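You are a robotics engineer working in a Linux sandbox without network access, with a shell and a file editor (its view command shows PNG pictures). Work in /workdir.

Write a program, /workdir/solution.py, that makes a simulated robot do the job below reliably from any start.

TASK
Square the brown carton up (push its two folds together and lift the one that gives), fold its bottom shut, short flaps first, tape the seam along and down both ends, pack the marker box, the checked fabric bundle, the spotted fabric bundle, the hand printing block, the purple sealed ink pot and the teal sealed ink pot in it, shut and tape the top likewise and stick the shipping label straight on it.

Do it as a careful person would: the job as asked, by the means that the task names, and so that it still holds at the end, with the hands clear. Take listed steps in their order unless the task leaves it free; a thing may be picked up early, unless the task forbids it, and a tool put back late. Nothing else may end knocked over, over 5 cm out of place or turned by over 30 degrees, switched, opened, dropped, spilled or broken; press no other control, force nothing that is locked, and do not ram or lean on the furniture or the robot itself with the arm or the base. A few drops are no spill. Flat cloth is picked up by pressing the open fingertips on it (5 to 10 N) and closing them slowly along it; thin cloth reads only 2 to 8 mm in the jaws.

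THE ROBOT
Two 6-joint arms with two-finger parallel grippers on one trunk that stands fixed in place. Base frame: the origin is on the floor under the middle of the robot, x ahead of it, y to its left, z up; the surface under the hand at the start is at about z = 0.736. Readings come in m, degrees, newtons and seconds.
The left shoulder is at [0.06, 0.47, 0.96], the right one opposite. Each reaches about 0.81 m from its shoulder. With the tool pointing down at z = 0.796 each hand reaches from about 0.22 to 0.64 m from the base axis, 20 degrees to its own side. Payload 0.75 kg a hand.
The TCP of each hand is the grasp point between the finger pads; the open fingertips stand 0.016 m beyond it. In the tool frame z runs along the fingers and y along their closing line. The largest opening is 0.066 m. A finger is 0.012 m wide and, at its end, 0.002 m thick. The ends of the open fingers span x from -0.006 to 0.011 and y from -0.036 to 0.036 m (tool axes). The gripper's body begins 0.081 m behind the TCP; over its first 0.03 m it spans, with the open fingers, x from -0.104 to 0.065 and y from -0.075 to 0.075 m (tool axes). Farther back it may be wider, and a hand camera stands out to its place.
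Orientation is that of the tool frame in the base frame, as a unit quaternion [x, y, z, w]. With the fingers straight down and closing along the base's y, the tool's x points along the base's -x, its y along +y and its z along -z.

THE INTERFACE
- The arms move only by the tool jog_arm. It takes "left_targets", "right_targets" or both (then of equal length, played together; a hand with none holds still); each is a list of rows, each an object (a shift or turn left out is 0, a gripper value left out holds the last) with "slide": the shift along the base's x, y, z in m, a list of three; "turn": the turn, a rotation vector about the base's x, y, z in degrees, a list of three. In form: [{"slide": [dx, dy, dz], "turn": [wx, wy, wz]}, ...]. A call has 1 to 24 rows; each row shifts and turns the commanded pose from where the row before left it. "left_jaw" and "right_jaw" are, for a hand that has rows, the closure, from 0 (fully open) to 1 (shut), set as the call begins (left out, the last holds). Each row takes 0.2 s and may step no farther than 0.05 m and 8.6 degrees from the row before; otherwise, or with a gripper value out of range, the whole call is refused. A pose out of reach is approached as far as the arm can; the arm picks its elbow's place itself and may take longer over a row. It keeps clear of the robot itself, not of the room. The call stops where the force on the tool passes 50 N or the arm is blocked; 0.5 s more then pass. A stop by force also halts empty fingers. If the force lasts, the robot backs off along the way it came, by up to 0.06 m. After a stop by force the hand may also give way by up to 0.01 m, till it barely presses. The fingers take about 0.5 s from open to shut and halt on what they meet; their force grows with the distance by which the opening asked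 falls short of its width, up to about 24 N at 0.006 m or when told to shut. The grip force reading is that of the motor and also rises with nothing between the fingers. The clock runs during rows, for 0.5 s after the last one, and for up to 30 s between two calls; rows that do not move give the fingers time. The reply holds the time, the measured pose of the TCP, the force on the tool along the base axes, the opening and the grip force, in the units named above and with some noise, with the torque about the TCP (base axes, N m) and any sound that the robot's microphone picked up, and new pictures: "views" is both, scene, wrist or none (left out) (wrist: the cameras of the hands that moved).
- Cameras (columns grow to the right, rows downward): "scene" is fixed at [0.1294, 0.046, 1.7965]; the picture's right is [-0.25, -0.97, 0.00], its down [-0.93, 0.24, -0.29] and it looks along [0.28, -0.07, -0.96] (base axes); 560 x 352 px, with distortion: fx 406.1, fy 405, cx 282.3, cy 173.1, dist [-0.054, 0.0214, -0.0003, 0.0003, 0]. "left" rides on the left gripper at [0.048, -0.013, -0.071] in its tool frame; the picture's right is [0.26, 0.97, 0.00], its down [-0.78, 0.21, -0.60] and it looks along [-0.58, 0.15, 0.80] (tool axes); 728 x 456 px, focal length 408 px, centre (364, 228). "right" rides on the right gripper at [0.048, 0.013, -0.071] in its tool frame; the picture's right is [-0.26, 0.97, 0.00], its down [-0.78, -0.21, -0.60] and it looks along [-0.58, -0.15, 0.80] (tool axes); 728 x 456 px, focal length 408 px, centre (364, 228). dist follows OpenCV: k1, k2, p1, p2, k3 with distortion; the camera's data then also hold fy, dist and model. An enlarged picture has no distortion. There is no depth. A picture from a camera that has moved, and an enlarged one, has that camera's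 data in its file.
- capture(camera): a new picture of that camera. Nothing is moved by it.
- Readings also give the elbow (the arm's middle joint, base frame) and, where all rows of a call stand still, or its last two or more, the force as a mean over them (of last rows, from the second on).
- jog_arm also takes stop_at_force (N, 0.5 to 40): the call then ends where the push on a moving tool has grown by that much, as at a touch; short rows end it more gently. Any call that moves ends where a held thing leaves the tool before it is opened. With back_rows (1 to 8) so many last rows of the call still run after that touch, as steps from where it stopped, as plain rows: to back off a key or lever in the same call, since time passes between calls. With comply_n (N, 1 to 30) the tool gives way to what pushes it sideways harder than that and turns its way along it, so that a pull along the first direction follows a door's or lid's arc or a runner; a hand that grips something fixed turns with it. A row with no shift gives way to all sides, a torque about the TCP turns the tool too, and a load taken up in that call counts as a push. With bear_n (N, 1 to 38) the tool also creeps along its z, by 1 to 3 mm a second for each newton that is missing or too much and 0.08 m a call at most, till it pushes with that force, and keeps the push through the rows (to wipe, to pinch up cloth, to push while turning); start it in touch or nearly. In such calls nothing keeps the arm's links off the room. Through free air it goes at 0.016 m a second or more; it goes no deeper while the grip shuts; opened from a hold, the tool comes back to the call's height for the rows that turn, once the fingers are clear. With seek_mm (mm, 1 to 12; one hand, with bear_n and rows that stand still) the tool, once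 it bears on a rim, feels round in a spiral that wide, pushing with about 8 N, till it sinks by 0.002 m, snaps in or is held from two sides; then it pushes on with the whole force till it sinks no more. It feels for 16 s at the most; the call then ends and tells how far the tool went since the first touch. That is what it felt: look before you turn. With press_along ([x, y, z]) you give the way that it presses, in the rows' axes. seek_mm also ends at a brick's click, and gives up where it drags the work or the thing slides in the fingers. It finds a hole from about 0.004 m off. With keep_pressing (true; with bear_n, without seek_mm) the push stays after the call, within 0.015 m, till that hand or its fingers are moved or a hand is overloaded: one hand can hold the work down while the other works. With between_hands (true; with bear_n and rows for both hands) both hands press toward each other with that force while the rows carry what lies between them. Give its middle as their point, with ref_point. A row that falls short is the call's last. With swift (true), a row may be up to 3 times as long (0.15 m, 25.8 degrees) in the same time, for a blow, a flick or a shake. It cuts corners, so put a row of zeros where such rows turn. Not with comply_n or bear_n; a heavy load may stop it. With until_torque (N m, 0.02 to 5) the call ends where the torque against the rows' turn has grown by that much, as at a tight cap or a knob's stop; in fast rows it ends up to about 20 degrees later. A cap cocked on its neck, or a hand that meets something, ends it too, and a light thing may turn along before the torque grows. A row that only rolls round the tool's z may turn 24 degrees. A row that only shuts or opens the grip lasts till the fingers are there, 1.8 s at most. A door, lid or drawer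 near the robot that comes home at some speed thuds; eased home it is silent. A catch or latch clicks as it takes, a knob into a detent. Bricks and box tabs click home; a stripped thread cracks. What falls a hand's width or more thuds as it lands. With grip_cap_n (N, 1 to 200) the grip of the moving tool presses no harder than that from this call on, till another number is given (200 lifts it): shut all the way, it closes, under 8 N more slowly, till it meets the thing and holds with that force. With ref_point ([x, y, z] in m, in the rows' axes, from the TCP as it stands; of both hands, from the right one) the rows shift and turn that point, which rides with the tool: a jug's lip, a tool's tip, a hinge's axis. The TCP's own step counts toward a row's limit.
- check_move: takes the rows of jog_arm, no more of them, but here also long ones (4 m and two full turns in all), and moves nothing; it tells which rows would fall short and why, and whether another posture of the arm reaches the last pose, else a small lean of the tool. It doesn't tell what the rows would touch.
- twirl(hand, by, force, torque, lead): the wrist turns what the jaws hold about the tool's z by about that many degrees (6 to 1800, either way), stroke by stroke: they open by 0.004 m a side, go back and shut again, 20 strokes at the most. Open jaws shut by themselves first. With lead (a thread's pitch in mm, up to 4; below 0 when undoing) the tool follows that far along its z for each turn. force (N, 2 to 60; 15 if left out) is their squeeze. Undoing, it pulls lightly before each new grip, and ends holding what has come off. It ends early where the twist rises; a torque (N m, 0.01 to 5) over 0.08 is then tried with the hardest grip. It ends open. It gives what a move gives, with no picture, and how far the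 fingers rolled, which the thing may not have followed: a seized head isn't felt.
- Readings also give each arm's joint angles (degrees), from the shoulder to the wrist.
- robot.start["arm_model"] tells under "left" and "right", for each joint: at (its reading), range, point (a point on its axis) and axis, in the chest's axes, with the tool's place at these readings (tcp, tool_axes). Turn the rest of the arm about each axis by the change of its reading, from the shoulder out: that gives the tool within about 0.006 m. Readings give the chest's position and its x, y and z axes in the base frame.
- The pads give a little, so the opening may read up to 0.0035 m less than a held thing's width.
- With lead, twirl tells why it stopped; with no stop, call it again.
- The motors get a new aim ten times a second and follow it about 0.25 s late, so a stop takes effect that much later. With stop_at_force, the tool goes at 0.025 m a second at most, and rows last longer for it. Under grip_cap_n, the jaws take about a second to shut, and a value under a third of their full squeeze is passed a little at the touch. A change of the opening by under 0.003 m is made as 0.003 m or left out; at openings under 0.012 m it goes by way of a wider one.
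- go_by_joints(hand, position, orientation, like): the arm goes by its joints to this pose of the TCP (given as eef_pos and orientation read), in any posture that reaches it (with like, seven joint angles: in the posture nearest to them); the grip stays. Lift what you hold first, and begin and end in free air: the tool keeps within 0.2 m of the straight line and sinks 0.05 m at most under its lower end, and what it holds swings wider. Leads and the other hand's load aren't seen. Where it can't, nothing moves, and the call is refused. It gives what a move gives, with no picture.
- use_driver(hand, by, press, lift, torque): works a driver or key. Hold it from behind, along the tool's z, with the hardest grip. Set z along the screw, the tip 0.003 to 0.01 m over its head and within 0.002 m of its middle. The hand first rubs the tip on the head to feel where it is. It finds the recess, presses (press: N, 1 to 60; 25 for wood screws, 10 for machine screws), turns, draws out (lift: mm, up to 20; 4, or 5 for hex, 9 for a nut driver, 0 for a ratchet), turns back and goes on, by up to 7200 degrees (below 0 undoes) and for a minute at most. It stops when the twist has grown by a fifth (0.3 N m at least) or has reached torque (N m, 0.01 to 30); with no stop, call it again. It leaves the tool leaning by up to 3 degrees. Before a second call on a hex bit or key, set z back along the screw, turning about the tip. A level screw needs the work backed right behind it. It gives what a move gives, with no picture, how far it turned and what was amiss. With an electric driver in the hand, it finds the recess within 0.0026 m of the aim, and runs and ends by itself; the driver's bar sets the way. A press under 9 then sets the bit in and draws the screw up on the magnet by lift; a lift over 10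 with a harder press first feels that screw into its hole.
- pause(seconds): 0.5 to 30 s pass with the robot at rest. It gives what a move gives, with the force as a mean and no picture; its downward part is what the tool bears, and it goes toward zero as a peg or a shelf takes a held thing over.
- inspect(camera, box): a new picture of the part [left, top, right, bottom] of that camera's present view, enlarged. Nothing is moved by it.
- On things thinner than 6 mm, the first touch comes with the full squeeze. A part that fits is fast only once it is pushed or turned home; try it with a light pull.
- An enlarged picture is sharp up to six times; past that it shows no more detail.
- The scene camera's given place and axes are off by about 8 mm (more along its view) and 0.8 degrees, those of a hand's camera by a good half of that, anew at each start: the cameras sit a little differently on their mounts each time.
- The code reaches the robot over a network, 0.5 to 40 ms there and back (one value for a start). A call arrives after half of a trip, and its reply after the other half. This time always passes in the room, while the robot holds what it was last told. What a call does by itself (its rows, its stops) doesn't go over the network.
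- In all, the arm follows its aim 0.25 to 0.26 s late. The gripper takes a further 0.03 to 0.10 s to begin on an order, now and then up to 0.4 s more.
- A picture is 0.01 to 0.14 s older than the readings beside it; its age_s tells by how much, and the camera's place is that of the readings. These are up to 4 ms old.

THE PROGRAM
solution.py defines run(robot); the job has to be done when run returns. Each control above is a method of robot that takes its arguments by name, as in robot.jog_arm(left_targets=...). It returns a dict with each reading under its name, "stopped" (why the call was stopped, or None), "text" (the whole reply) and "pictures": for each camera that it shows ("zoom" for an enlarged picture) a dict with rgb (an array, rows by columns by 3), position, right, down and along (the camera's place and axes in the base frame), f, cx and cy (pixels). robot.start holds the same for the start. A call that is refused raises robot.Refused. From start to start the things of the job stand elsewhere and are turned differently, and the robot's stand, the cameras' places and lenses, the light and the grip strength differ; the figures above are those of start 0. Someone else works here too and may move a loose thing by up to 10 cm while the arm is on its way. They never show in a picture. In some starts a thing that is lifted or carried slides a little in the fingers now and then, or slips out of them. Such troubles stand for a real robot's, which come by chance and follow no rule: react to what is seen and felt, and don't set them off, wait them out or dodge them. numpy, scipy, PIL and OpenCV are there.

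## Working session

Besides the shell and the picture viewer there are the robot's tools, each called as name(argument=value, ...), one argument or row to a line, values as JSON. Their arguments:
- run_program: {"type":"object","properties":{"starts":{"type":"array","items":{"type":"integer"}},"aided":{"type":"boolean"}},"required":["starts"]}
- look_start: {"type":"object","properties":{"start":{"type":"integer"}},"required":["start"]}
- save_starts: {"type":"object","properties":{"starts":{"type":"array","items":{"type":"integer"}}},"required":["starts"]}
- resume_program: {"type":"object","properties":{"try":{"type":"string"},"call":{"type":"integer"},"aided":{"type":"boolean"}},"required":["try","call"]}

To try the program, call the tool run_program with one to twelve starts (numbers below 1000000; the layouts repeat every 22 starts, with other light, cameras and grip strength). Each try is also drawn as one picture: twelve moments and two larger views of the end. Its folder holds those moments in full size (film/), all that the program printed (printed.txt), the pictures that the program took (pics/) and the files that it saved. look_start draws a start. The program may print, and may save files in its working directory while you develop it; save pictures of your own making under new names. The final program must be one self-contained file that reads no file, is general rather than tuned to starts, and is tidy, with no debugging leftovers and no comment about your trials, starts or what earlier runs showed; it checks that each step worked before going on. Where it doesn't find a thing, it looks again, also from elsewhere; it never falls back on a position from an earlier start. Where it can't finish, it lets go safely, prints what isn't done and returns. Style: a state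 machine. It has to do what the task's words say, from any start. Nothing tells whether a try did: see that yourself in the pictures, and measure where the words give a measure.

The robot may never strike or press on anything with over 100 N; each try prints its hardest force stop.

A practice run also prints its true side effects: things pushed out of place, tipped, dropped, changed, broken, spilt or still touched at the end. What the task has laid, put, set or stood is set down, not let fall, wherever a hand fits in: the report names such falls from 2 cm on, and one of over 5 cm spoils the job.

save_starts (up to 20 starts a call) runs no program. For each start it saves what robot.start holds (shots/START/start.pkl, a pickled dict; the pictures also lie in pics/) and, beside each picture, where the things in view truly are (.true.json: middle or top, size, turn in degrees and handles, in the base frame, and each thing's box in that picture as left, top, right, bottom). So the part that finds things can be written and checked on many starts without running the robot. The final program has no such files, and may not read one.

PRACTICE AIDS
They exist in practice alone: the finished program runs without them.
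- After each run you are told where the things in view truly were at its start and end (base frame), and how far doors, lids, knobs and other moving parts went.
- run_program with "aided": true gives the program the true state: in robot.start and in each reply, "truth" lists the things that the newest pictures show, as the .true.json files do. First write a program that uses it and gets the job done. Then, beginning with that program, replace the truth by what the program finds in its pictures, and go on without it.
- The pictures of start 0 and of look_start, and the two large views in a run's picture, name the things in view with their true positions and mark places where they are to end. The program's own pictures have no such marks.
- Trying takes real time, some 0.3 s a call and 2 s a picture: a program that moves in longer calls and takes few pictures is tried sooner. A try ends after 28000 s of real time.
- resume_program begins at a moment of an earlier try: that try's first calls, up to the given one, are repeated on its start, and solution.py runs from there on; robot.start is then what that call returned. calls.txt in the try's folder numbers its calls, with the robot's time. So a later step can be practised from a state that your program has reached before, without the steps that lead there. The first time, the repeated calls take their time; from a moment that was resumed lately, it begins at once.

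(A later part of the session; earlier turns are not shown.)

View /workdir/runs/091_start1/film.png

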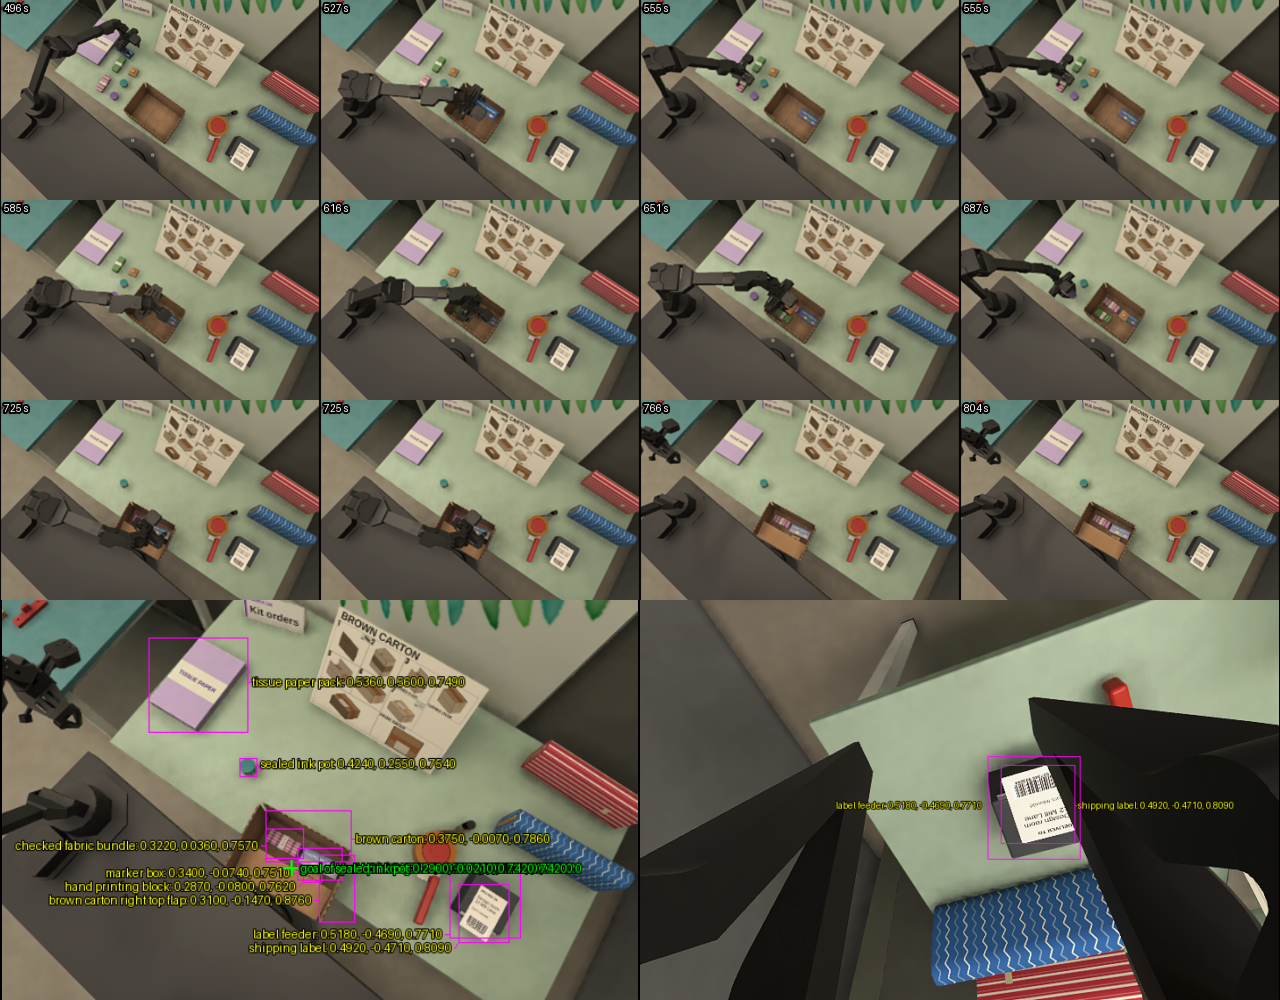

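```bash
cd /workdir; cat src/10_geometry.py src/45_things.py src/50_carton.py
```

```text
"""Erect, pack, tape and label a carton with two arms."""

import itertools
import math
from collections import Counter, namedtuple
from functools import cached_property

import cv2
import numpy as np
from scipy import optimize, sparse
from scipy.spatial.transform import Rotation


class Trouble(Exception):
    """A step did not work."""


# ---------------------------------------------------------------- geometry
# Lengths are in metres and angles in degrees.

X, Y, UP = np.eye(3)


def vec(*values):
    return np.array(values, float)


def norm(v):
    return float(np.linalg.norm(v))


def unit(v):
    return np.asarray(v, float) / norm(v)


def sin(angle):
    return math.sin(math.radians(angle))


def cos(angle):
    return math.cos(math.radians(angle))


def atan2(y, x):
    return math.degrees(math.atan2(y, x))


def wrap(angle, period=360.0):
    return (angle + period / 2) % period - period / 2


def heading(angle):
    return vec(cos(angle), sin(angle), 0)


def bearing(v):
    return atan2(v[1], v[0])


def level(v):
    return vec(v[0], v[1], 0)


def rot(axis, angle):
    x, y, z = unit(axis)
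    cross = np.array([[0, -z, y], [z, 0, -x], [-y, x, 0]])
    return np.eye(3) + sin(angle) * cross + (1 - cos(angle)) * cross @ cross


def turned(turn):
    return Rotation.from_rotvec(turn, degrees=True).as_matrix()


def turn_of(axes):
    return Rotation.from_matrix(axes).as_rotvec(degrees=True)


def frame(z, y):
    """Axes with the given z, and a y as near to the given one as may be."""
    z = unit(z)
    y = unit(y - z * (y @ z))
    return np.column_stack([np.cross(y, z), y, z])


def pitched(direction, tilt):
    """Tool axes that lean from straight down toward a level direction, with the jaws closing across it."""
    return frame(direction * sin(tilt) - UP * cos(tilt), np.cross(UP, direction))


class Pose(namedtuple("Pose", "p R")):
    """A place and a set of axes."""

    @property
    def yaw(self):
        return bearing(self.R[:, 0])

    def at(self, *local):
        return self.p + self.R @ vec(*local)

    def points(self, local):
        return self.p + np.asarray(local) @ self.R.T

    def local(self, points):
        return (np.asarray(points) - self.p) @ self.R

    def then(self, other):
        return Pose(self.p + self.R @ other.p, self.R @ other.R)

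    def inverse(self):
        return Pose(-self.R.T @ self.p, self.R.T)

    def moved(self, shift):
        return Pose(self.p + shift, self.R)

    def swung(self, point, axis, angle):
        R = rot(axis, angle)
        return Pose(point + R @ (self.p - point), R @ self.R)

    def toward(self, other, share):
        return Pose(self.p + share * (other.p - self.p), turned(share * turn_of(other.R @ self.R.T)) @ self.R)


def placed(x, y, z, yaw):
    return Pose(vec(x, y, z), rot(UP, yaw))


TIP, RAIL = vec(0.0025, 0, 0.016), vec(0, 0, -0.086)
WIDE, SHUT = 0.066, 0.0
WAYS = np.array([heading(angle) * cos(rise) + UP * sin(rise) for angle in range(0, 360, 5) for rise in (0, 35)] + [UP])


def tip_at(point, axes, aside=0.0):
    """The tool pose that brings the fingers' end to a place; `aside` picks a point on their closing line."""
    return Pose(point - axes @ (TIP + aside * Y), axes)


def hand_points(opening):
    """Points all over a hand's surface, in its tool frame."""
    points = []
    for side, back in itertools.product((1, -1), np.linspace(0, 0.09, 10)):
        wide, thick = np.interp(back, [0, 0.065], [0.006, 0.027]), np.interp(back, [0, 0.06], [0.002, 0.027])
        points += [(TIP[0] + x, side * (opening / 2 + y), back) for x in (-wide, 0, wide) for y in (0, thick)]
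    points += itertools.product((-0.018, 0.018), np.linspace(-0.075, 0.075, 11), (0.09, 0.114))
    for x, back in ((0.04, 0.086), (0.064, 0.086), (0.064, 0.108), (-0.05, 0.11), (-0.078, 0.11), (-0.106, 0.112), (-0.115, 0.133)):
        points += [(x, y, back) for y in (-0.024, 0, 0.024)]
    return np.array(points) * vec(1, 1, -1) + TIP * UP


def clearance(points, pieces):
    """About how far the points keep from the nearest of some convex pieces that stand on the table."""
    extents = points @ WAYS.T
    return float(min((extents - (piece @ WAYS.T).max(0)).max(1).min() for piece in pieces))


# -------------------------------------------------------------- kinematics
# Joint vectors leave out the fixed third joint. `side` is 1 for the left arm and -1 for the right.

JOINT_RANGE = np.array([[-175, 175], [-104, 70], [2, 178], [-175, 175], [-105, 126], [-175, 175]], float)
UPPER_ARM, FOREARM, HAND = vec(0.06, 0, 0.3), 0.3, 0.1997


def shoulder(side):
    return vec(0.06, 0.47 * side, 0.96)


def linkage(side, q):
    """The tool pose, and each joint's axis and a point on it."""
    waist = rot(UP, -side * q[0])
    upper = waist @ rot(Y, q[1])
    fore = upper @ rot(Y, q[2])
    rolled = fore @ rot(UP, -side * q[3])
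    tool = rolled @ rot(Y, q[4]) @ rot(UP, -side * q[5])
    elbow = shoulder(side) + upper @ UPPER_ARM
    wrist = elbow + fore[:, 2] * FOREARM
    axes = np.array([-side * UP, waist[:, 1], waist[:, 1], -side * fore[:, 2], rolled[:, 1], -side * tool[:, 2]])
    points = np.array([shoulder(side), shoulder(side), elbow, wrist, wrist, wrist])
    return Pose(wrist + tool[:, 2] * HAND, tool), axes, points


def tool_pose(side, q):
    return linkage(side, q)[0]


def joints_for(side, pose, near=None):
    """Joint angles for a tool pose, and how far they stay inside their ranges (negative out of reach)."""
    d = pose.at(0, 0, -HAND) - shoulder(side)
    a, b = norm(UPPER_ARM), FOREARM
    c = min(max(norm(d), 0.02), a + b - 1e-6)
    crank = atan2(UPPER_ARM[0], UPPER_ARM[2])
    lift = atan2(norm(d[:2]), d[2]) - math.degrees(math.acos((a * a + c * c - b * b) / (2 * a * c))) - crank
    bend = 180 - math.degrees(math.acos((a * a + b * b - c * c) / (2 * a * b))) + crank
    W = (rot(UP, bearing(d)) @ rot(Y, lift + bend)).T @ pose.R
    q = vec(-side * bearing(d), lift, bend, -side * atan2(W[1, 2], W[0, 2]),
            atan2(norm(W[:2, 2]), W[2, 2]), -side * atan2(W[2, 1], -W[2, 0]))
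    if near is not None:
        flipped = q * vec(1, 1, 1, 1, -1, 1) + vec(0, 0, 0, 180, 0, 180)
        q = min((near + wrap(option - near) for option in (q, flipped)), key=lambda o: np.abs(o - near).sum())
    margin = min((q - JOINT_RANGE[:, 0]).min(), (JOINT_RANGE[:, 1] - q).min())
    return q, float(min(margin, 1000 * (a + b - norm(d))))


def posture(side, pose, bend=1):
    """Joint angles for a tool pose, with the wrist bent down (1) or up (-1)."""
    q = joints_for(side, pose)[0]
    if bend < 0:
        q = wrap(q * vec(1, 1, 1, 1, -1, 1) + vec(0, 0, 0, 180, 0, 180))
    return q


def ease(q):
    """How far a posture stays from the joints' ends, from a stretched elbow and from a straight wrist."""
    return float(min((q - JOINT_RANGE[:, 0]).min() - 8, (JOINT_RANGE[:, 1] - q).min() - 8, q[2] - 42, abs(q[4]) - 12))


def weight_torques(side, q):
    """The torques (N m) with which the arm's own weight loads its joints."""
    tool, axes, points = linkage(side, q)
    base, elbow, wrist = points[1:4]
    masses = ((1, 0.8, base + 0.63 * (elbow - base)), (2, 0.33, elbow + 0.37 * (wrist - elbow)),
              (3, 0.42, elbow + 0.83 * (wrist - elbow)), (4, 0.12, tool.at(0, 0, -0.153)),
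              (5, 0.55, tool.at(-0.012, 0, -0.1)))
    torques = np.zeros(6)
    for joint, mass, centre in masses:
        torques[:joint + 1] += (np.cross(centre - points, -9.81 * mass * UP) * axes).sum(1)[:joint + 1]
    return torques


class Good(Thing):
    """A thing to pack. `hold` tells where the fingers take it (along it, how high, how wide it is there) and how the
    hand leans; `slot` is its pose in the carton, and `turns` are the headings from which it looks the same."""

    def __init__(self, name, colour, pieces, patch, period, hold, slot):
        super().__init__(name, (colour,), pieces, patch, period)
        self.along, self.height, self.width, self.lean = hold
        self.slot, self.gape = placed(*slot), min(self.width + 0.02, WIDE)

    def grip(self, skew=0.0, roll=0.0):
        """The hand's pose in the good's frame. Shutting jaws turn the good until neither skew nor roll is left."""
        tip = vec(self.along, 0, self.height + 0.02 * abs(sin(roll)))
        return tip_at(tip, rot(X, roll) @ pitched(heading(skew), self.lean))

    def stowed(self):
        """The hand's pose in the carton. It only just fits between the long flaps, so it rolls to reach aside."""
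        upright = self.slot.then(self.grip())
        rolled = [upright.swung(upright.at(*TIP), Y, roll) for roll in np.arange(-25, 25, 0.5)]
        hand = min(rolled, key=lambda pose: abs(pose.at(*RAIL)[0]))
        foot = np.vstack(self.pieces) * vec(1, 1, 0)
        return hand.moved((self.slot.p[2] - hand.then(self.grip().inverse()).points(foot)[:, 2].min()) * UP)


def goods():
    box = [brick((-0.055, -0.0225, 0), (0.055, 0.0225, 0.02))]
    bundle = [brick((-0.049, -0.02, 0.005), (0.049, 0.02, 0.028))]
    block = [brick((-0.024, -0.024, 0.003), (0.024, 0.024, 0.02)), drum(0, 0, 0.011, 0.02, 0.043)]
    pot = [drum(0, 0, 0.022, 0.03, 0.041)]
    return [
        Good("marker box", "blue", box, 0.07, 180, (-0.022, 0.005, 0.045, 25), (0.033, -0.056, 0.007, -90)),
        Good("checked fabric bundle", "pink", bundle, 0.08, 180, (0.024, 0.007, 0.042, 2), (0.036, 0.061, 0.006, -90)),
        Good("spotted fabric bundle", "green", bundle, 0.08, 180, (0.025, 0.007, 0.042, 2), (-0.036, 0.063, 0.006, -90)),
        Good("hand printing block", "card", block, 0.05, 90, (0.003, 0.024, 0.024, 18), (0.031, -0.036, 0.027, -90)),
        Good("purple ink pot", "purple", pot, 0.045, 15, (0.005, 0.023, 0.044, 31), (-0.037, -0.069, 0.007, -96)),
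        Good("teal ink pot", "teal", pot, 0.045, 15, (0.004, 0.023, 0.044, 25), (-0.036, -0.018, 0.004, -96))]


def tape_gun():
    return Thing("tape gun", ("red", "tape"), [drum(-0.1045, 0.059, 0.054, -0.024, 0.024),
                                               brick((-0.294, 0.023, -0.012), (-0.165, 0.045, 0.012))], 0.11, 360, (-0.1045, 0.059))


def shipping_label():
    return Thing("shipping label", ("white",), [brick((-0.057, -0.038, 0), (0.057, 0.038, 0))], 0.09, 180)


# The gun's frame has its origin in the roller, x from the handle toward the roller and z along the roller's axle.
ROLLER, GUN_HEIGHT, HANDLE, LABEL_HEIGHT = 0.012, 0.029, 0.022, 0.075
GUN_GRIP = tip_at(vec(-0.169, 0.034, -0.024), pitched(X, 43))
GUN_TAPE = [drum(-0.1045, 0.059, 0.054, -0.024, 0.024),
            np.vstack([drum(0, 0, ROLLER, -0.024, 0.024), drum(-0.06, 0.07, 0.001, -0.024, 0.024)])]


def gun_held(droop=1.5, along=0.0, across=0.0):
    """The gun's pose in the tool frame, once it has turned and slid between the fingers."""
    return GUN_GRIP.inverse().then(placed(along, 0, across, 0).swung(vec(-0.224, 0, 0.012), Y, droop))


def gun_taping(y, z, lean):
    """The gun's pose in the frame of the carton's lid, with its roller on the seam's plane."""
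    forward, aside = -UP * cos(lean) - Y * sin(lean), -Y * cos(lean) + UP * sin(lean)
    return Pose(vec(0, y, z), np.column_stack([forward, aside, np.cross(forward, aside)]))


# -------------------------------------------------------------- the carton
# Its frame has the origin in the middle of the end that it stands on, x toward the back wall, y along the seam
# toward the left wall and z up the walls. `corner` is the angle between its walls: 2 when flat, 90 when square.

HALF_LONG, HALF_WIDE, WALL, FLAP, BOARD = 0.12, 0.085, 0.101, 0.0855, 0.0035
TUBE = WALL + 2 * FLAP
STRADDLE, LEVERED = 55, 46
CARD = ("card", "tape")
LEFT, RIGHT, BACK, FRONT = range(4)


def lying(x, y, table, yaw, corner):
    """The frame of a carton that lies on its front wall, its middle over (x, y) and its bottom toward the robot."""
    away = heading(yaw)
    return Pose(vec(x, y, table + BOARD + HALF_WIDE * sin(corner)) + away * TUBE / 2,
                np.column_stack([UP, np.cross(UP, away), -away]))


class Flap:
    """One of the four upper flaps; its fold is 0 when it stands in line with its wall and 90 when it is shut."""

    def __init__(self, hinge, inward, up, half_length):
        self.hinge, self.inward, self.up, self.half_length = hinge, inward, up, half_length
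        self.axis = np.cross(up, inward)

    def outward(self, fold):
        return self.up * sin(fold) - self.inward * cos(fold)

    def point(self, fold, radius, along):
        """A point of its outer face."""
        return (self.hinge + self.axis * along + radius * (self.up * cos(fold) + self.inward * sin(fold))
                + BOARD * self.outward(fold))

    def sheet(self, fold, length):
        outer = [self.point(fold, radius, along) for radius in (0, length) for along in (-self.half_length, self.half_length)]
        return np.vstack([outer, outer - BOARD * self.outward(fold)])

    def torque(self, fold):
        """About what it takes to crease it (N m)."""
        return np.interp(fold, [0, 5, 22, 55, 75, 90], [0, 1.8, 3.2, 3.9, 3.9, 3.2]) * self.half_length


class Carton(namedtuple("Carton", "pose corner upright")):
    """The carton as it was last seen; it is upright once it stands on its shut bottom."""

    @property
    def rim(self):
        return WALL + (BOARD if self.upright else FLAP)

    @property
    def lid(self):
        """The frame in the middle of the shut flaps' upper face."""
        return self.pose.moved((self.rim + 0.0015) * UP)

    @property
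    def middle(self):
        return self.pose.at(0, 0, (self.rim + FLAP) / 2)

    def sheared(self, corner):
        """The carton as it would stand at another corner angle while its back wall is held."""
        shift = HALF_WIDE * (heading(self.corner - 90) - heading(corner - 90))
        return Carton(self.pose.moved(self.pose.R @ shift), corner, self.upright)

    @property
    def flaps(self):
        across = heading(self.corner - 90)
        ends = [(sign * HALF_LONG * Y - BOARD * UP, -sign * heading(self.corner), HALF_WIDE) for sign in (1, -1)]
        sides = [(sign * HALF_WIDE * across, -sign * X, HALF_LONG) for sign in (1, -1)]
        return [Flap(self.pose.at(*(hinge + self.rim * UP)), self.pose.R @ inward, self.pose.R[:, 2], half_length)
                for hinge, inward, half_length in ends + sides]

    def pinch(self, side):
        """The right hand's pose on the upright back (1) or front (-1) flap."""
        return self.lid.then(tip_at(vec(side * (HALF_WIDE + BOARD / 2), -0.04, FLAP - 0.035), pitched(Y, 36)))

    def back_pinch(self, bend):
        """The right hand's pose on the back flap with its camera upward, and with that flap bent in."""
        hand = tip_at(vec(HALF_WIDE + BOARD / 2, -0.04, self.rim + FLAP - 0.04), frame(vec(0, sin(30), -cos(30)), X))
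        return self.pose.then(hand.swung(vec(HALF_WIDE, 0, self.rim), Y, -bend))

    def pieces(self, folds=(0, 0, 0, 0)):
        pieces = [flap.sheet(fold, FLAP) for flap, fold in zip(self.flaps, folds)]
        walls = [flap.sheet(0, -self.pose.local(flap.hinge)[2]) for flap in self.flaps]
        return pieces + ([np.vstack(walls)] if self.upright else walls)


def flat_carton(x, y, yaw, table):
    return [np.vstack(Carton(lying(x, y, table, yaw, 2), 2, False).pieces())]


def straddle(crease, yaw, corner, gap=0.0):
    """Tool poses (left, right) in which the open jaws straddle the two folds of a carton that rests on a crease."""
    left = heading(yaw + 90)
    front = atan2(HALF_WIDE * sin(corner), HALF_LONG + HALF_WIDE * cos(corner)) * np.interp(corner, [2, 20], [0, 1])
    front += np.interp(corner, [70, 120], [0, 8])
    end = corner - front
    spread = np.interp(corner, [2, 45, 90], [12, 14, 25])
    poses = []
    for side, length, lower, upper in ((1, 2 * HALF_LONG, front, end), (-1, 2 * HALF_WIDE, end, front)):
        out, tilt = side * left, upper + spread
        fold = crease + length * (out * cos(lower) + UP * sin(lower))
        tip = fold + out * gap - UP * np.interp(corner, [2, 20], [0.0015 if side > 0 else 0.003, 0])
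        axes = frame(-out * sin(tilt) - UP * cos(tilt), left * cos(tilt) - side * UP * sin(tilt))
        poses.append(tip_at(tip, axes, side * WIDE / 2))
    return poses


def standing_track(q, carton, end):
    """The right arm's joint track that turns the pinched carton to another frame, just clear of the table."""
    start, square = carton.sheared(90).pose, Carton(placed(0, 0, 0, 0), 90, carton.upright)
    corners = np.vstack(square.sheared(min(carton.corner + 16, 90)).pieces())
    middle, final, track = corners.mean(0), posture(-1, end.moved(0.012 * UP).then(square.back_pinch(-7))), []
    for done in np.linspace(0, 1, 37)[1:]:
        even = q + (final - q) * done
        held = square.back_pinch(np.interp(done, [0, 0.3, 1], [-18, -4, -7])).inverse()
        wanted = start.at(*middle) * (1 - done) + end.at(*middle) * done
        wanted[2] = end.p[2] + np.interp(done, [0, 0.2, 0.5, 1], [0, 0, 0.018, 0.012])

        def miss(arm_joints):
            tube = tool_pose(-1, np.r_[arm_joints, even[3:]]).then(held)
            return np.r_[tube.at(*middle)[:2], tube.points(corners)[:, 2].min()] - wanted

        track.append(np.r_[optimize.least_squares(miss, even[:3]).x, even[3:]])
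    return track


def touching(point, outward, axes, aside=0.0):
    """The tool pose in which the edge of a fingertip rests on a face at a point."""
    return tip_at(point + outward * (np.abs(outward @ axes) @ vec(0.006, 0.0012, 0)), axes, aside)


def at_corners(side, pose, gap=0.0):
    """A hand's pose with its open jaws astride the back left or the front right edge of a carton."""
    skew = 18 + 0.45 * pose.yaw
    way = -side * heading(90 - skew)
    between = side * (vec(HALF_WIDE + BOARD, HALF_LONG + BOARD, 0) - WIDE / 2 * heading(skew)) + 0.125 * UP
    return pose.then(tip_at(between - 0.003 * way + side * gap * heading(60), pitched(way, 55)))


def at_ends(side, pivot, gap=0.0):
    """A hand's pose with its shut fingers on an end wall; their ends only grip when they meet it nearly square."""
    outward = side * Y
    return pivot.then(touching((HALF_LONG + BOARD + gap) * outward, outward, pitched(-outward, 83)))


class Stroke(namedtuple("Stroke", "arm flap radius along axes aside", defaults=[0.0])):
    """How a fingertip folds a flap: where it touches the flap, and how the hand is held."""

    def point(self, fold):
        return self.flap.point(fold, self.radius, self.along)

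    def pose(self, fold, gap=0.0):
        outward = self.flap.outward(fold)
        return touching(self.point(fold) + gap * outward, outward, self.axes, self.aside)

    def force(self, fold):
        return self.flap.torque(fold) / self.radius
```

```bash
cd /workdir; cat src/20_rig.py src/40_sight.py; cat dev/jobhooks.py
```

```text
# ----------------------------------------------------------------- cameras

# Colours are log(red / green) and log(blue / green), less the same of the table's top.
PALETTE = {"table": (0, 0), "grey": (0.13, 0.1), "card": (0.34, -0.2), "tape": (0.55, -0.8), "red": (1.1, 0),
           "blue": (-0.47, 0.58), "teal": (-0.5, 0.16), "purple": (0.38, 0.62), "pink": (0.42, 0.25),
           "green": (-0.3, -0.3), "lilac": (0.22, 0.35)}


class View:
    """A picture, the pose of its camera (axes: right, down, along) and how the table looks to that camera."""

    def __init__(self, picture, pose, tint=None):
        self.rgb, self.pose, self.tint = picture["rgb"], pose, tint
        self.f = vec(picture["f"], picture.get("fy") or picture["f"])
        self.centre = vec(picture["cx"], picture["cy"]) - 0.5
        self.dist = picture.get("dist")

    def project(self, points):
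        d = self.pose.local(points)
        xy = d[..., :2] / np.maximum(d[..., 2:], 1e-3)
        if self.dist is not None:
            r2 = (xy ** 2).sum(-1, keepdims=True)
            xy = xy * (1 + r2 * (self.dist[0] + r2 * self.dist[1]))
        return self.centre + self.f * xy

    def rays(self, pixels):
        xy = (np.asarray(pixels, float) - self.centre) / self.f
        if self.dist is not None:
            r2 = (xy ** 2).sum(-1, keepdims=True)
            xy = xy / (1 + r2 * (self.dist[0] + r2 * self.dist[1]))
        return np.concatenate([xy, np.ones_like(xy[..., :1])], -1) @ self.pose.R.T

    def at_height(self, pixels, z):
        rays = self.rays(pixels)
        return self.pose.p + rays * ((z - self.pose.p[2]) / rays[..., 2:])

    def shows(self, pixels, border=2):
        rows, columns = self.rgb.shape[:2]
        return ((pixels >= border) & (pixels <= vec(columns, rows) - 1 - border)).all(-1)

    @cached_property
    def shades(self):
        """Each pixel's two colour numbers and its log brightness."""
        red, green, blue = cv2.split(np.log(cv2.GaussianBlur(np.float32(self.rgb), (0, 0), 0.8) + 4))
        return np.dstack([red - green, blue - green, green])

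    @cached_property
    def colours(self):
        shades = self.shades - self.tint
        nearest = np.argmin([((shades[..., :2] - colour) ** 2).sum(-1) for colour in PALETTE.values()], axis=0)
        colours = {name: nearest == index for index, name in enumerate(PALETTE)}
        colours["table"] &= shades[..., 2] > -0.8
        colours["white"] = colours["grey"] & (shades[..., 2] > 0)
        return colours

    def painted(self, *names):
        return np.any([self.colours[name] for name in names], axis=0)

    def evidence(self, colours):
        return np.float32(self.painted(*colours)) - np.float32(self.painted("table"))


def stated_pose(picture):
    u, _, vt = np.linalg.svd(np.column_stack([picture["right"], picture["down"], picture["along"]]))
    return Pose(np.array(picture["position"], float), u @ vt)


def scene_camera(stated, error):
    return Pose(stated.p + error[:3], turned(error[3:]) @ stated.R)


def hand_camera(side, q, stated, error):
    """Where a hand's camera truly is; `error` holds the joints' zero errors and the shift and turn of its mount."""
    on_tool = tool_pose(side, q).inverse().then(stated)
    return tool_pose(side, q + error[:6]).then(Pose(on_tool.p + error[6:9], turned(error[9:]) @ on_tool.R))


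# -------------------------------------------------------------------- arms

class Arm:
    """One arm: its readings, corrected to true poses, and what it has been told."""

    SAG = vec(0, 0.22, -0.17, 0, 0, 0), vec(0, 0.146, 0.162, 0.69, 0.16, 0.66)
    FRICTION = vec(0.1, 0.2, 0.16, 0.1, 0.2, 0.19), vec(0, 0.083, 0.079, 0.2, 0.064, 0)
    STIFFNESS = vec(73, 220, 260, 57, 100, 9.5)

    def __init__(self, name, side):
        self.name, self.side = name, side
        self.error = np.zeros(12)
        self.push_point, self.jaw = TIP, WIDE
        self.reading = self.read_q = self.opening = self.tint = self.table = None
        self.aim = self.goal_q = self.push = self.twist = self.trim = self.strain = self.driven = None

    def read(self, reply):
        name = self.name
        self.reading = Pose(np.array(reply[name + "_eef_pos"], float),
                            Rotation.from_quat(reply[name + "_orientation"]).as_matrix())
        coarse = np.delete(reply[name + "_joint angles"], 2)
        fine = joints_for(self.side, self.reading, coarse)[0]
        self.read_q = fine if abs(coarse[4]) > 8 else np.r_[fine[:3], coarse[3:]]
        self.opening = reply[name + "_opening"]

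    @property
    def q(self):
        return self.read_q + self.error[:6]

    @property
    def pose(self):
        return tool_pose(self.side, self.q)

    @property
    def goal(self):
        return tool_pose(self.side, self.goal_q)

    @property
    def holds(self):
        return self.jaw == SHUT and self.opening > 0.0012

    def rest(self):
        """Take note that the robot now aims at the pose where the arm stands."""
        self.aim, self.goal_q = self.reading, self.q
        self.strain = np.zeros(6)
        self.relax()

    def relax(self, push=(0, 0, 0)):
        """From the next move on, press with nothing but the given force."""
        self.push, self.twist, self.trim, self.driven = vec(*push), np.zeros(3), np.zeros(6), np.zeros(6)

    def correct(self, gain=0.85):
        """Trim the aim by what the joints now miss their goal."""
        miss = self.goal_q - self.q
        wanting = np.abs(miss) > vec(0.06, 0.08, 0.08, 0.25, 0.2, 0.4)
        self.trim = np.clip(self.trim + gain * miss * wanting, -3, 3)
        self.driven = np.where(wanting, np.sign(miss), self.driven)

    def levers(self, q):
        tool, axes, points = linkage(self.side, q)
        return np.cross(axes, tool.at(*self.push_point) - points)

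    def lag(self):
        return self.goal.at(*self.push_point) - self.pose.at(*self.push_point)

    def give(self, direction):
        """How far the hand yields along a direction for each newton."""
        return float(((self.levers(self.goal_q) @ direction) ** 2 / self.STIFFNESS).sum())

    def aims(self, track):
        """The poses to command so that the joints follow a track in spite of sag, friction and the push wanted."""
        torques = self.levers(track[-1]) @ self.push + linkage(self.side, track[-1])[1] @ self.twist
        strains = np.linspace(self.strain, self.trim + np.degrees(torques / self.STIFFNESS), len(track) + 1)
        aims = []
        for q, strain in zip(track, strains[1:]):
            self.driven = np.clip(self.driven + (q - self.goal_q) / 0.1, -1, 1)
            self.goal_q, self.strain = q, strain
            load = weight_torques(self.side, q)
            lead = (self.FRICTION[0] + self.FRICTION[1] * np.abs(load)) * self.driven - self.SAG[0] - self.SAG[1] * load
            aims.append(tool_pose(self.side, q - self.error[:6] + lead + strain))
        return aims

    def row_to(self, aim):
        row = {"slide": (aim.p - self.aim.p).tolist(), "turn": turn_of(aim.R @ self.aim.R.T).tolist()}
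        self.aim = aim
        return row


def steps_between(a, b, slide, turn):
    return math.ceil(max(norm(b.p - a.p) / slide, norm(turn_of(b.R @ a.R.T)) / turn, 1e-9))


def subdivided(paths, slide, turn):
    """Paths of equal length, given from their starts, in steps that are small enough and keep time."""
    steps = {arm: [] for arm in paths}
    for leg in range(1, len(next(iter(paths.values())))):
        count = max(steps_between(path[leg - 1], path[leg], slide, turn) for path in paths.values())
        for arm, path in paths.items():
            steps[arm] += [path[leg - 1].toward(path[leg], step / count) for step in range(1, count + 1)]
    return steps


def evened(tracks, most=7):
    """Joint tracks of equal length, given from their starts, with more steps where a joint would turn fast."""
    jumps = np.max([np.abs(np.diff(track, axis=0)).max(1) for track in tracks.values()], axis=0)
    return {arm: [q for a, b, jump in zip(track, track[1:], jumps) for q in np.linspace(a, b, int(jump / most) + 2)[1:]]
            for arm, track in tracks.items()}


class Rig:
    """The robot, moved and seen in true coordinates."""

    ROW_TIME, MAX_ROWS, MAX_SLIDE, MAX_TURN = 0.2, 24, 0.049, 8.5

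    def __init__(self, robot):
        self.robot = robot
        self.left, self.right = self.arms = Arm("left", 1), Arm("right", -1)
        self.scene_error, self.scene_tint = np.zeros(6), None
        self.scene_picture = robot.start["pictures"]["scene"]
        self.reply = None
        self.note(robot.start)
        for arm in self.arms:
            arm.rest()

    def note(self, reply):
        if "left_eef_pos" in reply:
            self.reply = reply
            for arm in self.arms:
                arm.read(reply)

    def call(self, control, **arguments):
        try:
            reply = getattr(self.robot, control)(**arguments)
        except self.robot.Refused as refusal:
            raise Trouble(f"{control} was refused: {refusal}") from refusal
        self.note(reply)
        return reply

    def drive(self, arms, control, **arguments):
        """A call that moves arms. Where it is cut short, they are left aiming at where they stand."""
        try:
            reply = self.call(control, **arguments)
            if reply["stopped"] or "out of reach" in reply["text"]:
                raise Trouble(reply["stopped"] or "a pose was out of reach")
        except Trouble:
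            for arm in arms:
                arm.rest()
            raise

    def heard(self, sound):
        return sound in (self.reply.get("heard") or "")

    def go_by_joints(self, arm, q):
        """Go to a posture through free air; afterwards the robot's aim is known exactly."""
        arm.aim = arm.aims([q])[0]
        self.drive([arm], "go_by_joints", hand=arm.name, position=arm.aim.p.tolist(), like=np.insert(q, 2, 0).tolist(),
                   orientation=Rotation.from_matrix(arm.aim.R).as_quat().tolist())

    def cross(self, arm, track, **options):
        """Play a joint track in free air; where the wrist passes through straight, only going by joints works."""
        track = np.vstack([arm.goal_q, track])
        bend = track[:, 4] * np.sign(track[-1, 4])
        if bend.min() < 0:
            before = max(np.flatnonzero(bend < -12), default=0)
            after = min(np.flatnonzero(bend > 12), default=len(track) - 1)
            self.play({arm: track[:before + 1]}, **options)
            self.go_by_joints(arm, track[after])
            track = track[after:]
        self.play({arm: track}, **options)

    def play(self, tracks, jaws=None, **options):
        """Play joint tracks of equal length, a row for each entry; `jaws` gives openings."""
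        for arm in tracks.keys() & (jaws or {}):
            arm.jaw, options[arm.name + "_jaw"] = jaws[arm], 1 - jaws[arm] / WIDE
        aims = subdivided({arm: [arm.aim] + arm.aims(track) for arm, track in tracks.items()},
                          self.MAX_SLIDE, self.MAX_TURN)
        length = len(next(iter(aims.values())))
        for part in np.array_split(np.arange(length), math.ceil(length / self.MAX_ROWS)):
            rows = {arm.name + "_targets": [arm.row_to(aims[arm][i]) for i in part] for arm in tracks}
            self.drive(tracks, "jog_arm", **rows, **options)

    def pace(self, speed):
        """The shift and the turn of a row at a speed."""
        return speed * self.ROW_TIME, float(np.clip(speed * self.ROW_TIME * 230, 2, 7))

    def move(self, paths, speed=0.15, **options):
        """Take each hand straight to a pose, or through a list of poses; all hands keep step."""
        paths = {arm: [arm.goal] + ([path] if isinstance(path, Pose) else list(path)) for arm, path in paths.items()}
        tracks = {arm: [arm.goal_q] for arm in paths}
        for arm, poses in subdivided(paths, *self.pace(speed)).items():
            for pose in poses:
                q, margin = joints_for(arm.side, pose, tracks[arm][-1])
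                if margin < 0:
                    raise Trouble(f"the {arm.name} hand cannot reach {np.round(pose.p, 2)}")
                tracks[arm].append(q)
        self.play(evened(tracks), **options)

    def swing(self, postures, speed=0.2, **options):
        """Take each arm to a posture by even turns of its joints."""
        rows = 1
        for arm, q in postures.items():
            if (q < JOINT_RANGE[:, 0]).any() or (q > JOINT_RANGE[:, 1]).any() or q[2] < 20:
                raise Trouble(f"the {arm.name} arm cannot take the posture {np.round(q)}")
            if q[4] * arm.goal_q[4] < 0:
                straight = arm.goal_q + (q - arm.goal_q) * arm.goal_q[4] / (arm.goal_q[4] - q[4])
                bent = vec(0, 0, 0, 0, math.copysign(12, q[4]), 0)
                self.swing({arm: straight - bent}, speed, **options)
                self.go_by_joints(arm, straight + bent)
            way = {arm: [tool_pose(arm.side, q) for q in np.linspace(arm.goal_q, q, 3)]}
            rows = max(rows, len(subdivided(way, *self.pace(speed))[arm]), math.ceil(np.abs(q - arm.goal_q).max() / 8))
        self.play({arm: np.linspace(arm.goal_q, q, rows + 1)[1:] for arm, q in postures.items()}, **options)

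    def hold(self, *arms, rows=1, **options):
        self.play({arm: [arm.goal_q] * rows for arm in arms}, **options)

    def grip(self, openings, **options):
        self.hold(*openings, rows=3, jaws=openings, **options)

    def settle(self, *arms, within=0.0012, tries=3):
        """Trim the aim of hands that stand in free air until they are where they were sent."""
        for _ in range(tries):
            off = [arm for arm in arms if norm(arm.pose.p - arm.goal.p) > within]
            if not off:
                return
            for arm in off:
                arm.correct()
            self.hold(*off)

    def view_of(self, picture, arm=None):
        stated = stated_pose(picture)
        if arm is None:
            return View(picture, scene_camera(stated, self.scene_error), self.scene_tint)
        return View(picture, hand_camera(arm.side, arm.read_q, stated, arm.error), arm.tint)

    def look(self, arm):
        return self.view_of(self.call("capture", camera=arm.name)["pictures"][arm.name], arm)

    def enlarge(self, centre, radius):
        """The scene camera's picture of what lies within a radius of a point, as the robot gives it."""
        whole = self.view_of(self.scene_picture)
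        size = vec(*whole.rgb.shape[1::-1])
        half = np.minimum(whole.f[0] * radius / norm(centre - whole.pose.p) * size / size[1], size / 2)
        middle = np.clip(whole.project(centre), half, size - half)
        box = [int(round(v)) for v in (*(middle - half), *(middle + half))]
        return self.call("inspect", camera="scene", box=box)["pictures"]["zoom"]

    def overlook(self, centre, radius):
        return self.view_of(self.enlarge(centre, radius))


# ------------------------------------------------------------------- sight
# A thing is a list of convex pieces and a set of colours. It is found by moving its outline about until that
# covers as much of its colours, and as little of the table, as it can.

TABLE = 0.736


def brick(low, high):
    return np.array(list(itertools.product(*zip(low, high))), float)


def drum(x, y, radius, low, high):
    return np.array([vec(x, y, z) + radius * heading(a) for a in range(0, 360, 15) for z in (low, high)])


def outline(view, pieces):
    mask = np.zeros(view.rgb.shape[:2], np.uint8)
    for piece in pieces:
        corners = np.int32(np.clip(view.project(piece), -4000, 4000) * 16)
        cv2.fillConvexPoly(mask, cv2.convexHull(corners), 1, shift=4)
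    return mask


def fit(views, colours, shape, guess, steps, stiffness=0.0, doubt=0.0):
    """The numbers, near a guess, for which `shape` gives the pieces that fit the views best; `stiffness` is the
    cost of a step from the guess, and `doubt` that of each pixel covered."""
    evidence = [view.evidence(colours) - doubt for view in views]
    guess, steps = vec(*guess), vec(*steps)

    def misfit(change):
        pieces = shape(*(guess + change * steps))
        covered = sum(float(np.vdot(e, outline(view, pieces))) for view, e in zip(views, evidence))
        return stiffness * change @ change - covered

    change = np.zeros(len(guess))
    for size in (1, -0.6, 0.25):
        simplex = np.vstack([change, change + size * np.eye(len(guess))])
        change = optimize.minimize(misfit, change, method="Nelder-Mead",
                                   options={"initial_simplex": simplex, "xatol": 0.02, "fatol": 5}).x
    return guess + change * steps


def share(view, colours, region):
    """How much of a region of a view shows these colours."""
    return float(view.painted(*colours)[region > 0].sum() / max(np.count_nonzero(region), 1))


def blobs(view, colours, height, size, count=8):
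    """The places at a height where patches of these colours and of about this size show, the clearest first."""
    cell = size / 12
    grid = np.stack(np.meshgrid(np.arange(0.1, 0.95, cell), np.arange(-0.85, 0.85, cell), [height]), -1)[:, :, 0]
    columns, rows = np.float32(view.project(grid)).transpose(2, 0, 1)
    plan = cv2.remap(np.float32(view.painted(*colours)), columns, rows, cv2.INTER_LINEAR)
    patch = cv2.GaussianBlur(plan, (0, 0), 3.5) - cv2.GaussianBlur(plan, (0, 0), 8)
    peaks = (patch == cv2.dilate(patch, np.ones((9, 9)))) & (patch > 0.08)
    return grid[peaks][np.argsort(-patch[peaks])[:count]]


def table_tint(views):
    """How the table's top looks to a camera: it is the least red of the large things there."""
    grid = np.array([(x, y, TABLE) for x in np.arange(0.36, 0.8, 0.01) for y in np.arange(-0.65, 0.5, 0.01)])
    samples = []
    for view in views:
        pixels = view.project(grid)
        columns, rows = np.int32(pixels[view.shows(pixels)]).T
        samples.append(view.shades[rows, columns])
    samples = np.vstack(samples)
    samples = samples[samples[:, 2] > np.percentile(samples[:, 2], 75) - 0.6]
    tint = np.median(samples[samples[:, 0] < np.percentile(samples[:, 0], 35)], axis=0)
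    for _ in range(5):
        tint = np.median(samples[np.linalg.norm(samples[:, :2] - tint[:2], axis=1) < 0.06], axis=0)
    return tint


def table_edge(view, height):
    """The near edge of the table, as a pose on it whose x points across the table."""
    grid = np.stack(np.meshgrid(np.arange(0.1, 0.55, 0.003), np.arange(-0.55, 0.55, 0.01), [0]), -1)[:, :, 0]
    top, options = np.float32(view.painted("table") * np.exp(2 * view.shades[..., 2])), []
    for yaw in np.arange(-20, 20, 0.5):
        columns, rows = np.float32(view.project(placed(0, 0, height, yaw).points(grid))).transpose(2, 0, 1)
        profile = cv2.remap(top, columns, rows, cv2.INTER_LINEAR).mean(0)
        rise = np.convolve(profile, [1, 1, 1, 1, 0, -1, -1, -1, -1], "valid")
        options.append((rise.max(), grid[0, rise.argmax() + 4, 0], yaw))
    _, distance, yaw = max(options)
    return Pose(distance * heading(yaw) + height * UP, rot(UP, yaw))


class Thing:
    """A loose thing. Its pieces are given about its foot, with x along it; `pose` is where it was last seen."""

    def __init__(self, name, colours, pieces, patch, period, patch_at=(0, 0)):
        self.name, self.colours, self.pieces = name, colours, pieces
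        self.patch, self.patch_at, self.period = patch, vec(*patch_at, 0), period
        self.low, self.high = np.vstack(pieces).min(0), np.vstack(pieces).max(0)
        self.pose = None

    def at(self, pose):
        return [pose.points(piece) for piece in self.pieces]

    def likeness(self, view, pose):
        """Near 1 where the outline is full of the thing's colours, and neither they nor paper lie round it."""
        inside = outline(view, self.at(pose))
        wide = [np.vstack([piece + 0.018 * heading(a) for a in range(0, 360, 60)]) for piece in self.at(pose)]
        own = share(view, self.colours, inside)
        return min(2 * own, 0.8 + 0.2 * own) - 1.5 * share(view, (*self.colours, "white"), outline(view, wide) > inside)

    def refine(self, views, pose):
        x, y, yaw = fit(views, self.colours, lambda x, y, yaw: self.at(placed(x, y, pose.p[2], yaw)),
                        (*pose.p[:2], pose.yaw), (0.008, 0.008, 10))
        return placed(x, y, pose.p[2], wrap(yaw, self.period))

    def search(self, view, height, near=None):
        """The pose, with its origin at a height, where the view shows the thing, or None."""
        options = []
        for spot in blobs(view, self.colours, height + self.high[2], self.patch):
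            if near is None or norm(level(spot - near)) < 0.3:
                turns = [placed(*spot[:2], height, yaw) for yaw in range(0, self.period, 15)]
                turns = [pose.moved(-pose.R @ self.patch_at) for pose in turns]
                pose = max(turns, key=lambda pose: share(view, self.colours, outline(view, self.at(pose))))
                options.append(self.refine([view], pose))
        best = max(options, key=lambda pose: self.likeness(view, pose), default=None)
        return best if best and self.likeness(view, best) > 0.4 else None


import pickle, glob, traceback
np.set_printoptions(precision=4,suppress=True,linewidth=200)
LOG=[]; RESUME=None; STOP=None; SNAPS=(); BASE=[0]
import builtins
def print(*a,**k):
    with open('dev.txt','a') as f: builtins.print(*a,file=f,**k)
def N(): return BASE[0]+len(LOG)
_call=Rig.call
def _logged(self,control,**kw):
    try: r=_call(self,control,**kw)
    except Trouble:
        LOG.append(dict(n=N()+1,name=control,kw=kw,r={},pics={})); raise
    LOG.append(dict(n=N()+1,name=control,kw=kw,goal={a.name:a.goal_q for a in self.arms},q={a.name:a.q for a in self.arms},push={a.name:a.push for a in self.arms},
        r={k:v for k,v in r.items() if k!='pictures'},pics={k:{a:b for a,b in v.items() if a!='rgb'} for k,v in (r.get('pictures') or {}).items()}))
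    if r.get('stopped'): print(N(),'STOPPED',r['stopped'][:100])
    for line in r.get('text','').split('\n'):
        if ('heard' in line and 'rip' not in line and 'snap' not in line) or 'short' in line: print(N(),'NOTE',line[:170])
    return r
Rig.call=_logged
VIEWS={}
_view=Rig.view_of
def _viewed(self,picture,arm=None):
    v=_view(self,picture,arm)
    if picture is not self.scene_picture and v.tint is not None:
        VIEWS[N()]=dict(pic={k:x for k,x in picture.items() if k!='rgb'},png=cv2.imencode('.png',v.rgb)[1],pose=tuple(v.pose),tint=v.tint,cam=arm.name if arm else 'zoom')
    return v
Rig.view_of=_viewed
def truths():
    for e in LOG[::-1]:
        if e['r'].get('truth'): return e['r']['truth']
    return []
def truth(name):
    for e in LOG[::-1]:
        for t in e['r'].get('truth') or []:
            if t['name']==name: return t
def wall():
    w=[x['now'] if 'back' not in x['name'] else 180-x['now'] for x in truths() if x['name'].endswith('wall')]; return w[0] if w else None
def flapstate(): return ' '.join(f"{x['name'].split()[2][0]}{x['name'].split()[3][0]}{x['now']:.0f}" for x in truths() if 'flap' in x['name'] and abs(x['now'])>2.5 and abs(x['now']-90)>0.7)
def cstat(job,tag=''):
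    t=truth('brown carton'); c=job.carton
    if not t: return
    mine=c.pose.at(*(-HALF_WIDE*heading(c.corner-90)-X*BOARD/2+UP*(c.rim-WALL/2)))
    print(f"   {N()} {tag} seen {c.pose.p[:2].round(3)} {bearing(c.pose.R[:,1])-90:.0f} th {c.corner:.0f}/{wall() and round(wall())} err {np.round((mine-t['centre'])*1000)} {wrap(bearing(c.pose.R[:,1])-t['yaw'],180):.1f} t{t['tilt']} {flapstate()}")
def show(job,tag,*arms):
    for a in arms or job.rig.arms:
        print(f'   {N()} {tag} {a.name[0]}',a.q.round(),'e',np.round((a.pose.p-a.goal.p)*1000,1),'F',np.round(job.rig.reply[a.name+'_ft_force']),'op',round(a.opening*1000,1))
def snap(job,name,centre=None,radius=0.24):
    v=job.rig.overlook(np.asarray(job.carton.middle if centre is None else centre,float),radius); cv2.imwrite(f's{N():03d}_{name}.png',v.rgb[:,:,::-1]); return v
def wsnap(job,name,arm):
    v=job.rig.look(arm); cv2.imwrite(f's{N():03d}_{name}.png',v.rgb[:,:,::-1]); return v
def drawn(v,pieces,col=(0,255,255)):
    im=v.rgb.copy(); cv2.drawContours(im,cv2.findContours(outline(v,pieces),1,2)[0],-1,col,1); return im
class _P(pickle.Pickler):
    def persistent_id(s,o):
        if o is ROBOT: return 'ROBOT'
        if isinstance(o,type) and globals().get(o.__name__) is o and o is not Counter: return o.__name__
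class _U(pickle.Unpickler):
    def persistent_load(s,n): return globals()[n]
class DevJob(Job):
    def step(self,state):
        name=state.__name__; self.count=getattr(self,'count',Counter()); key=f'{name}{self.count[name] or ""}'
        with open(f'state_{key}.pkl','wb') as f: _P(f).dump((N(),name,dict(self.__dict__,remedy=getattr(getattr(self,'remedy',None),'__name__',None))))
        self.count[name]+=1
        print(f'== {N()} {key} t={self.rig.reply["clock"]:.0f} k={self.crease_strength:.2f}')
        if key==STOP: return None
        after=super().step(state)
        if SNAPS=='all' or name in SNAPS or after is None:
            if self.carton: snap(self,key); print('      ',flapstate())
        return after
    def see_carton(self,*a,**k):
        try: return super().see_carton(*a,**k)
        finally: cstat(self)
    def see_lying_carton(self,*a,**k):
        try: return super().see_lying_carton(*a,**k)
        finally: cstat(self)
    def see_flat_carton(self,*a,**k):
        try: return super().see_flat_carton(*a,**k)
        finally: cstat(self)
    def check_carton(self,view,pieces):
        region=outline(view,pieces); print(f'      card {share(view,CARD,region):.2f} table {share(view,("table",),region):.3f}',end=''); super().check_carton(view,pieces)
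    def see_gun_in_hand(self):
        super().see_gun_in_hand(); t=truth('red tape gun')
        if t: print('   gun err',np.round((self.right.pose.then(self.gun_in_hand).local(t['centre'])-(-0.1415,0.0505,-0.002))*1000),t['tilt'])
    def confirm(self,thing,arm):
        v=wsnap(self,'over',arm); p=thing.refine([v],thing.pose); cv2.imwrite(f's{N():03d}_over.png',drawn(v,thing.at(p))[:,:,::-1])
        ts=[t for t in truths() if t['name'][-7:]==thing.name[-7:]]; t=min(ts,key=lambda t:norm(t['centre']-p.p),default=None)
        if t and thing is not self.gun: print('   ',thing.name,'scene err',(thing.pose.local(t['centre'])*1000).round()[:2],round(wrap(thing.pose.yaw-t['yaw'],90)),'hand err',(p.local(t['centre'])*1000).round()[:2],round(wrap(p.yaw-t['yaw'],90)),f'share {share(v,thing.colours,outline(v,thing.at(p))):.2f}')
        super().confirm(thing,arm)
    def stow_good(self):
        after=super().stow_good(); self.rig.overlook(self.carton.middle,0.2)
        print('    in:',*[f"{t['name'][:4]} {(self.carton.pose.local(t['centre'])*1000).round()} {t.get('tilt')}" for t in truths() if 'carton' not in t['name'] and np.abs(self.carton.pose.local(t['centre'])).max()<0.12],flapstate())
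        return after
    def feel_table(self,poses):
        t=self.table; super().feel_table(poses); print(f"   table seen {t:.4f} felt {self.left.table:.4f} {self.right.table:.4f} edge {self.edge.p[0]:.3f} {self.edge.yaw:.0f}")
def run(robot):
    global ROBOT
    ROBOT=robot
    try:
        if RESUME:
            job=DevJob.__new__(DevJob)
            BASE[0],name,d=_U(open(f'/workdir/runs/{RESUME[0]}/state_{RESUME[1]}.pkl','rb')).load(); job.__dict__.update(d); job.remedy=getattr(job,d.get('remedy') or '',None)
            if 'patch' in globals(): patch(job)
            state=getattr(job,RESUME[2] if len(RESUME)>2 else name)
            while state: state=job.step(state)
        else: job=DevJob(robot); job.run()
        with open('state_end.pkl','wb') as f: _P(f).dump((N(),'end',dict(job.__dict__,remedy=None)))
        print('end',N())
    except Exception: print(traceback.format_exc()[-900:])
    finally: pickle.dump(LOG,open('log.pkl','wb')); pickle.dump(VIEWS,open('views.pkl','wb'))
```

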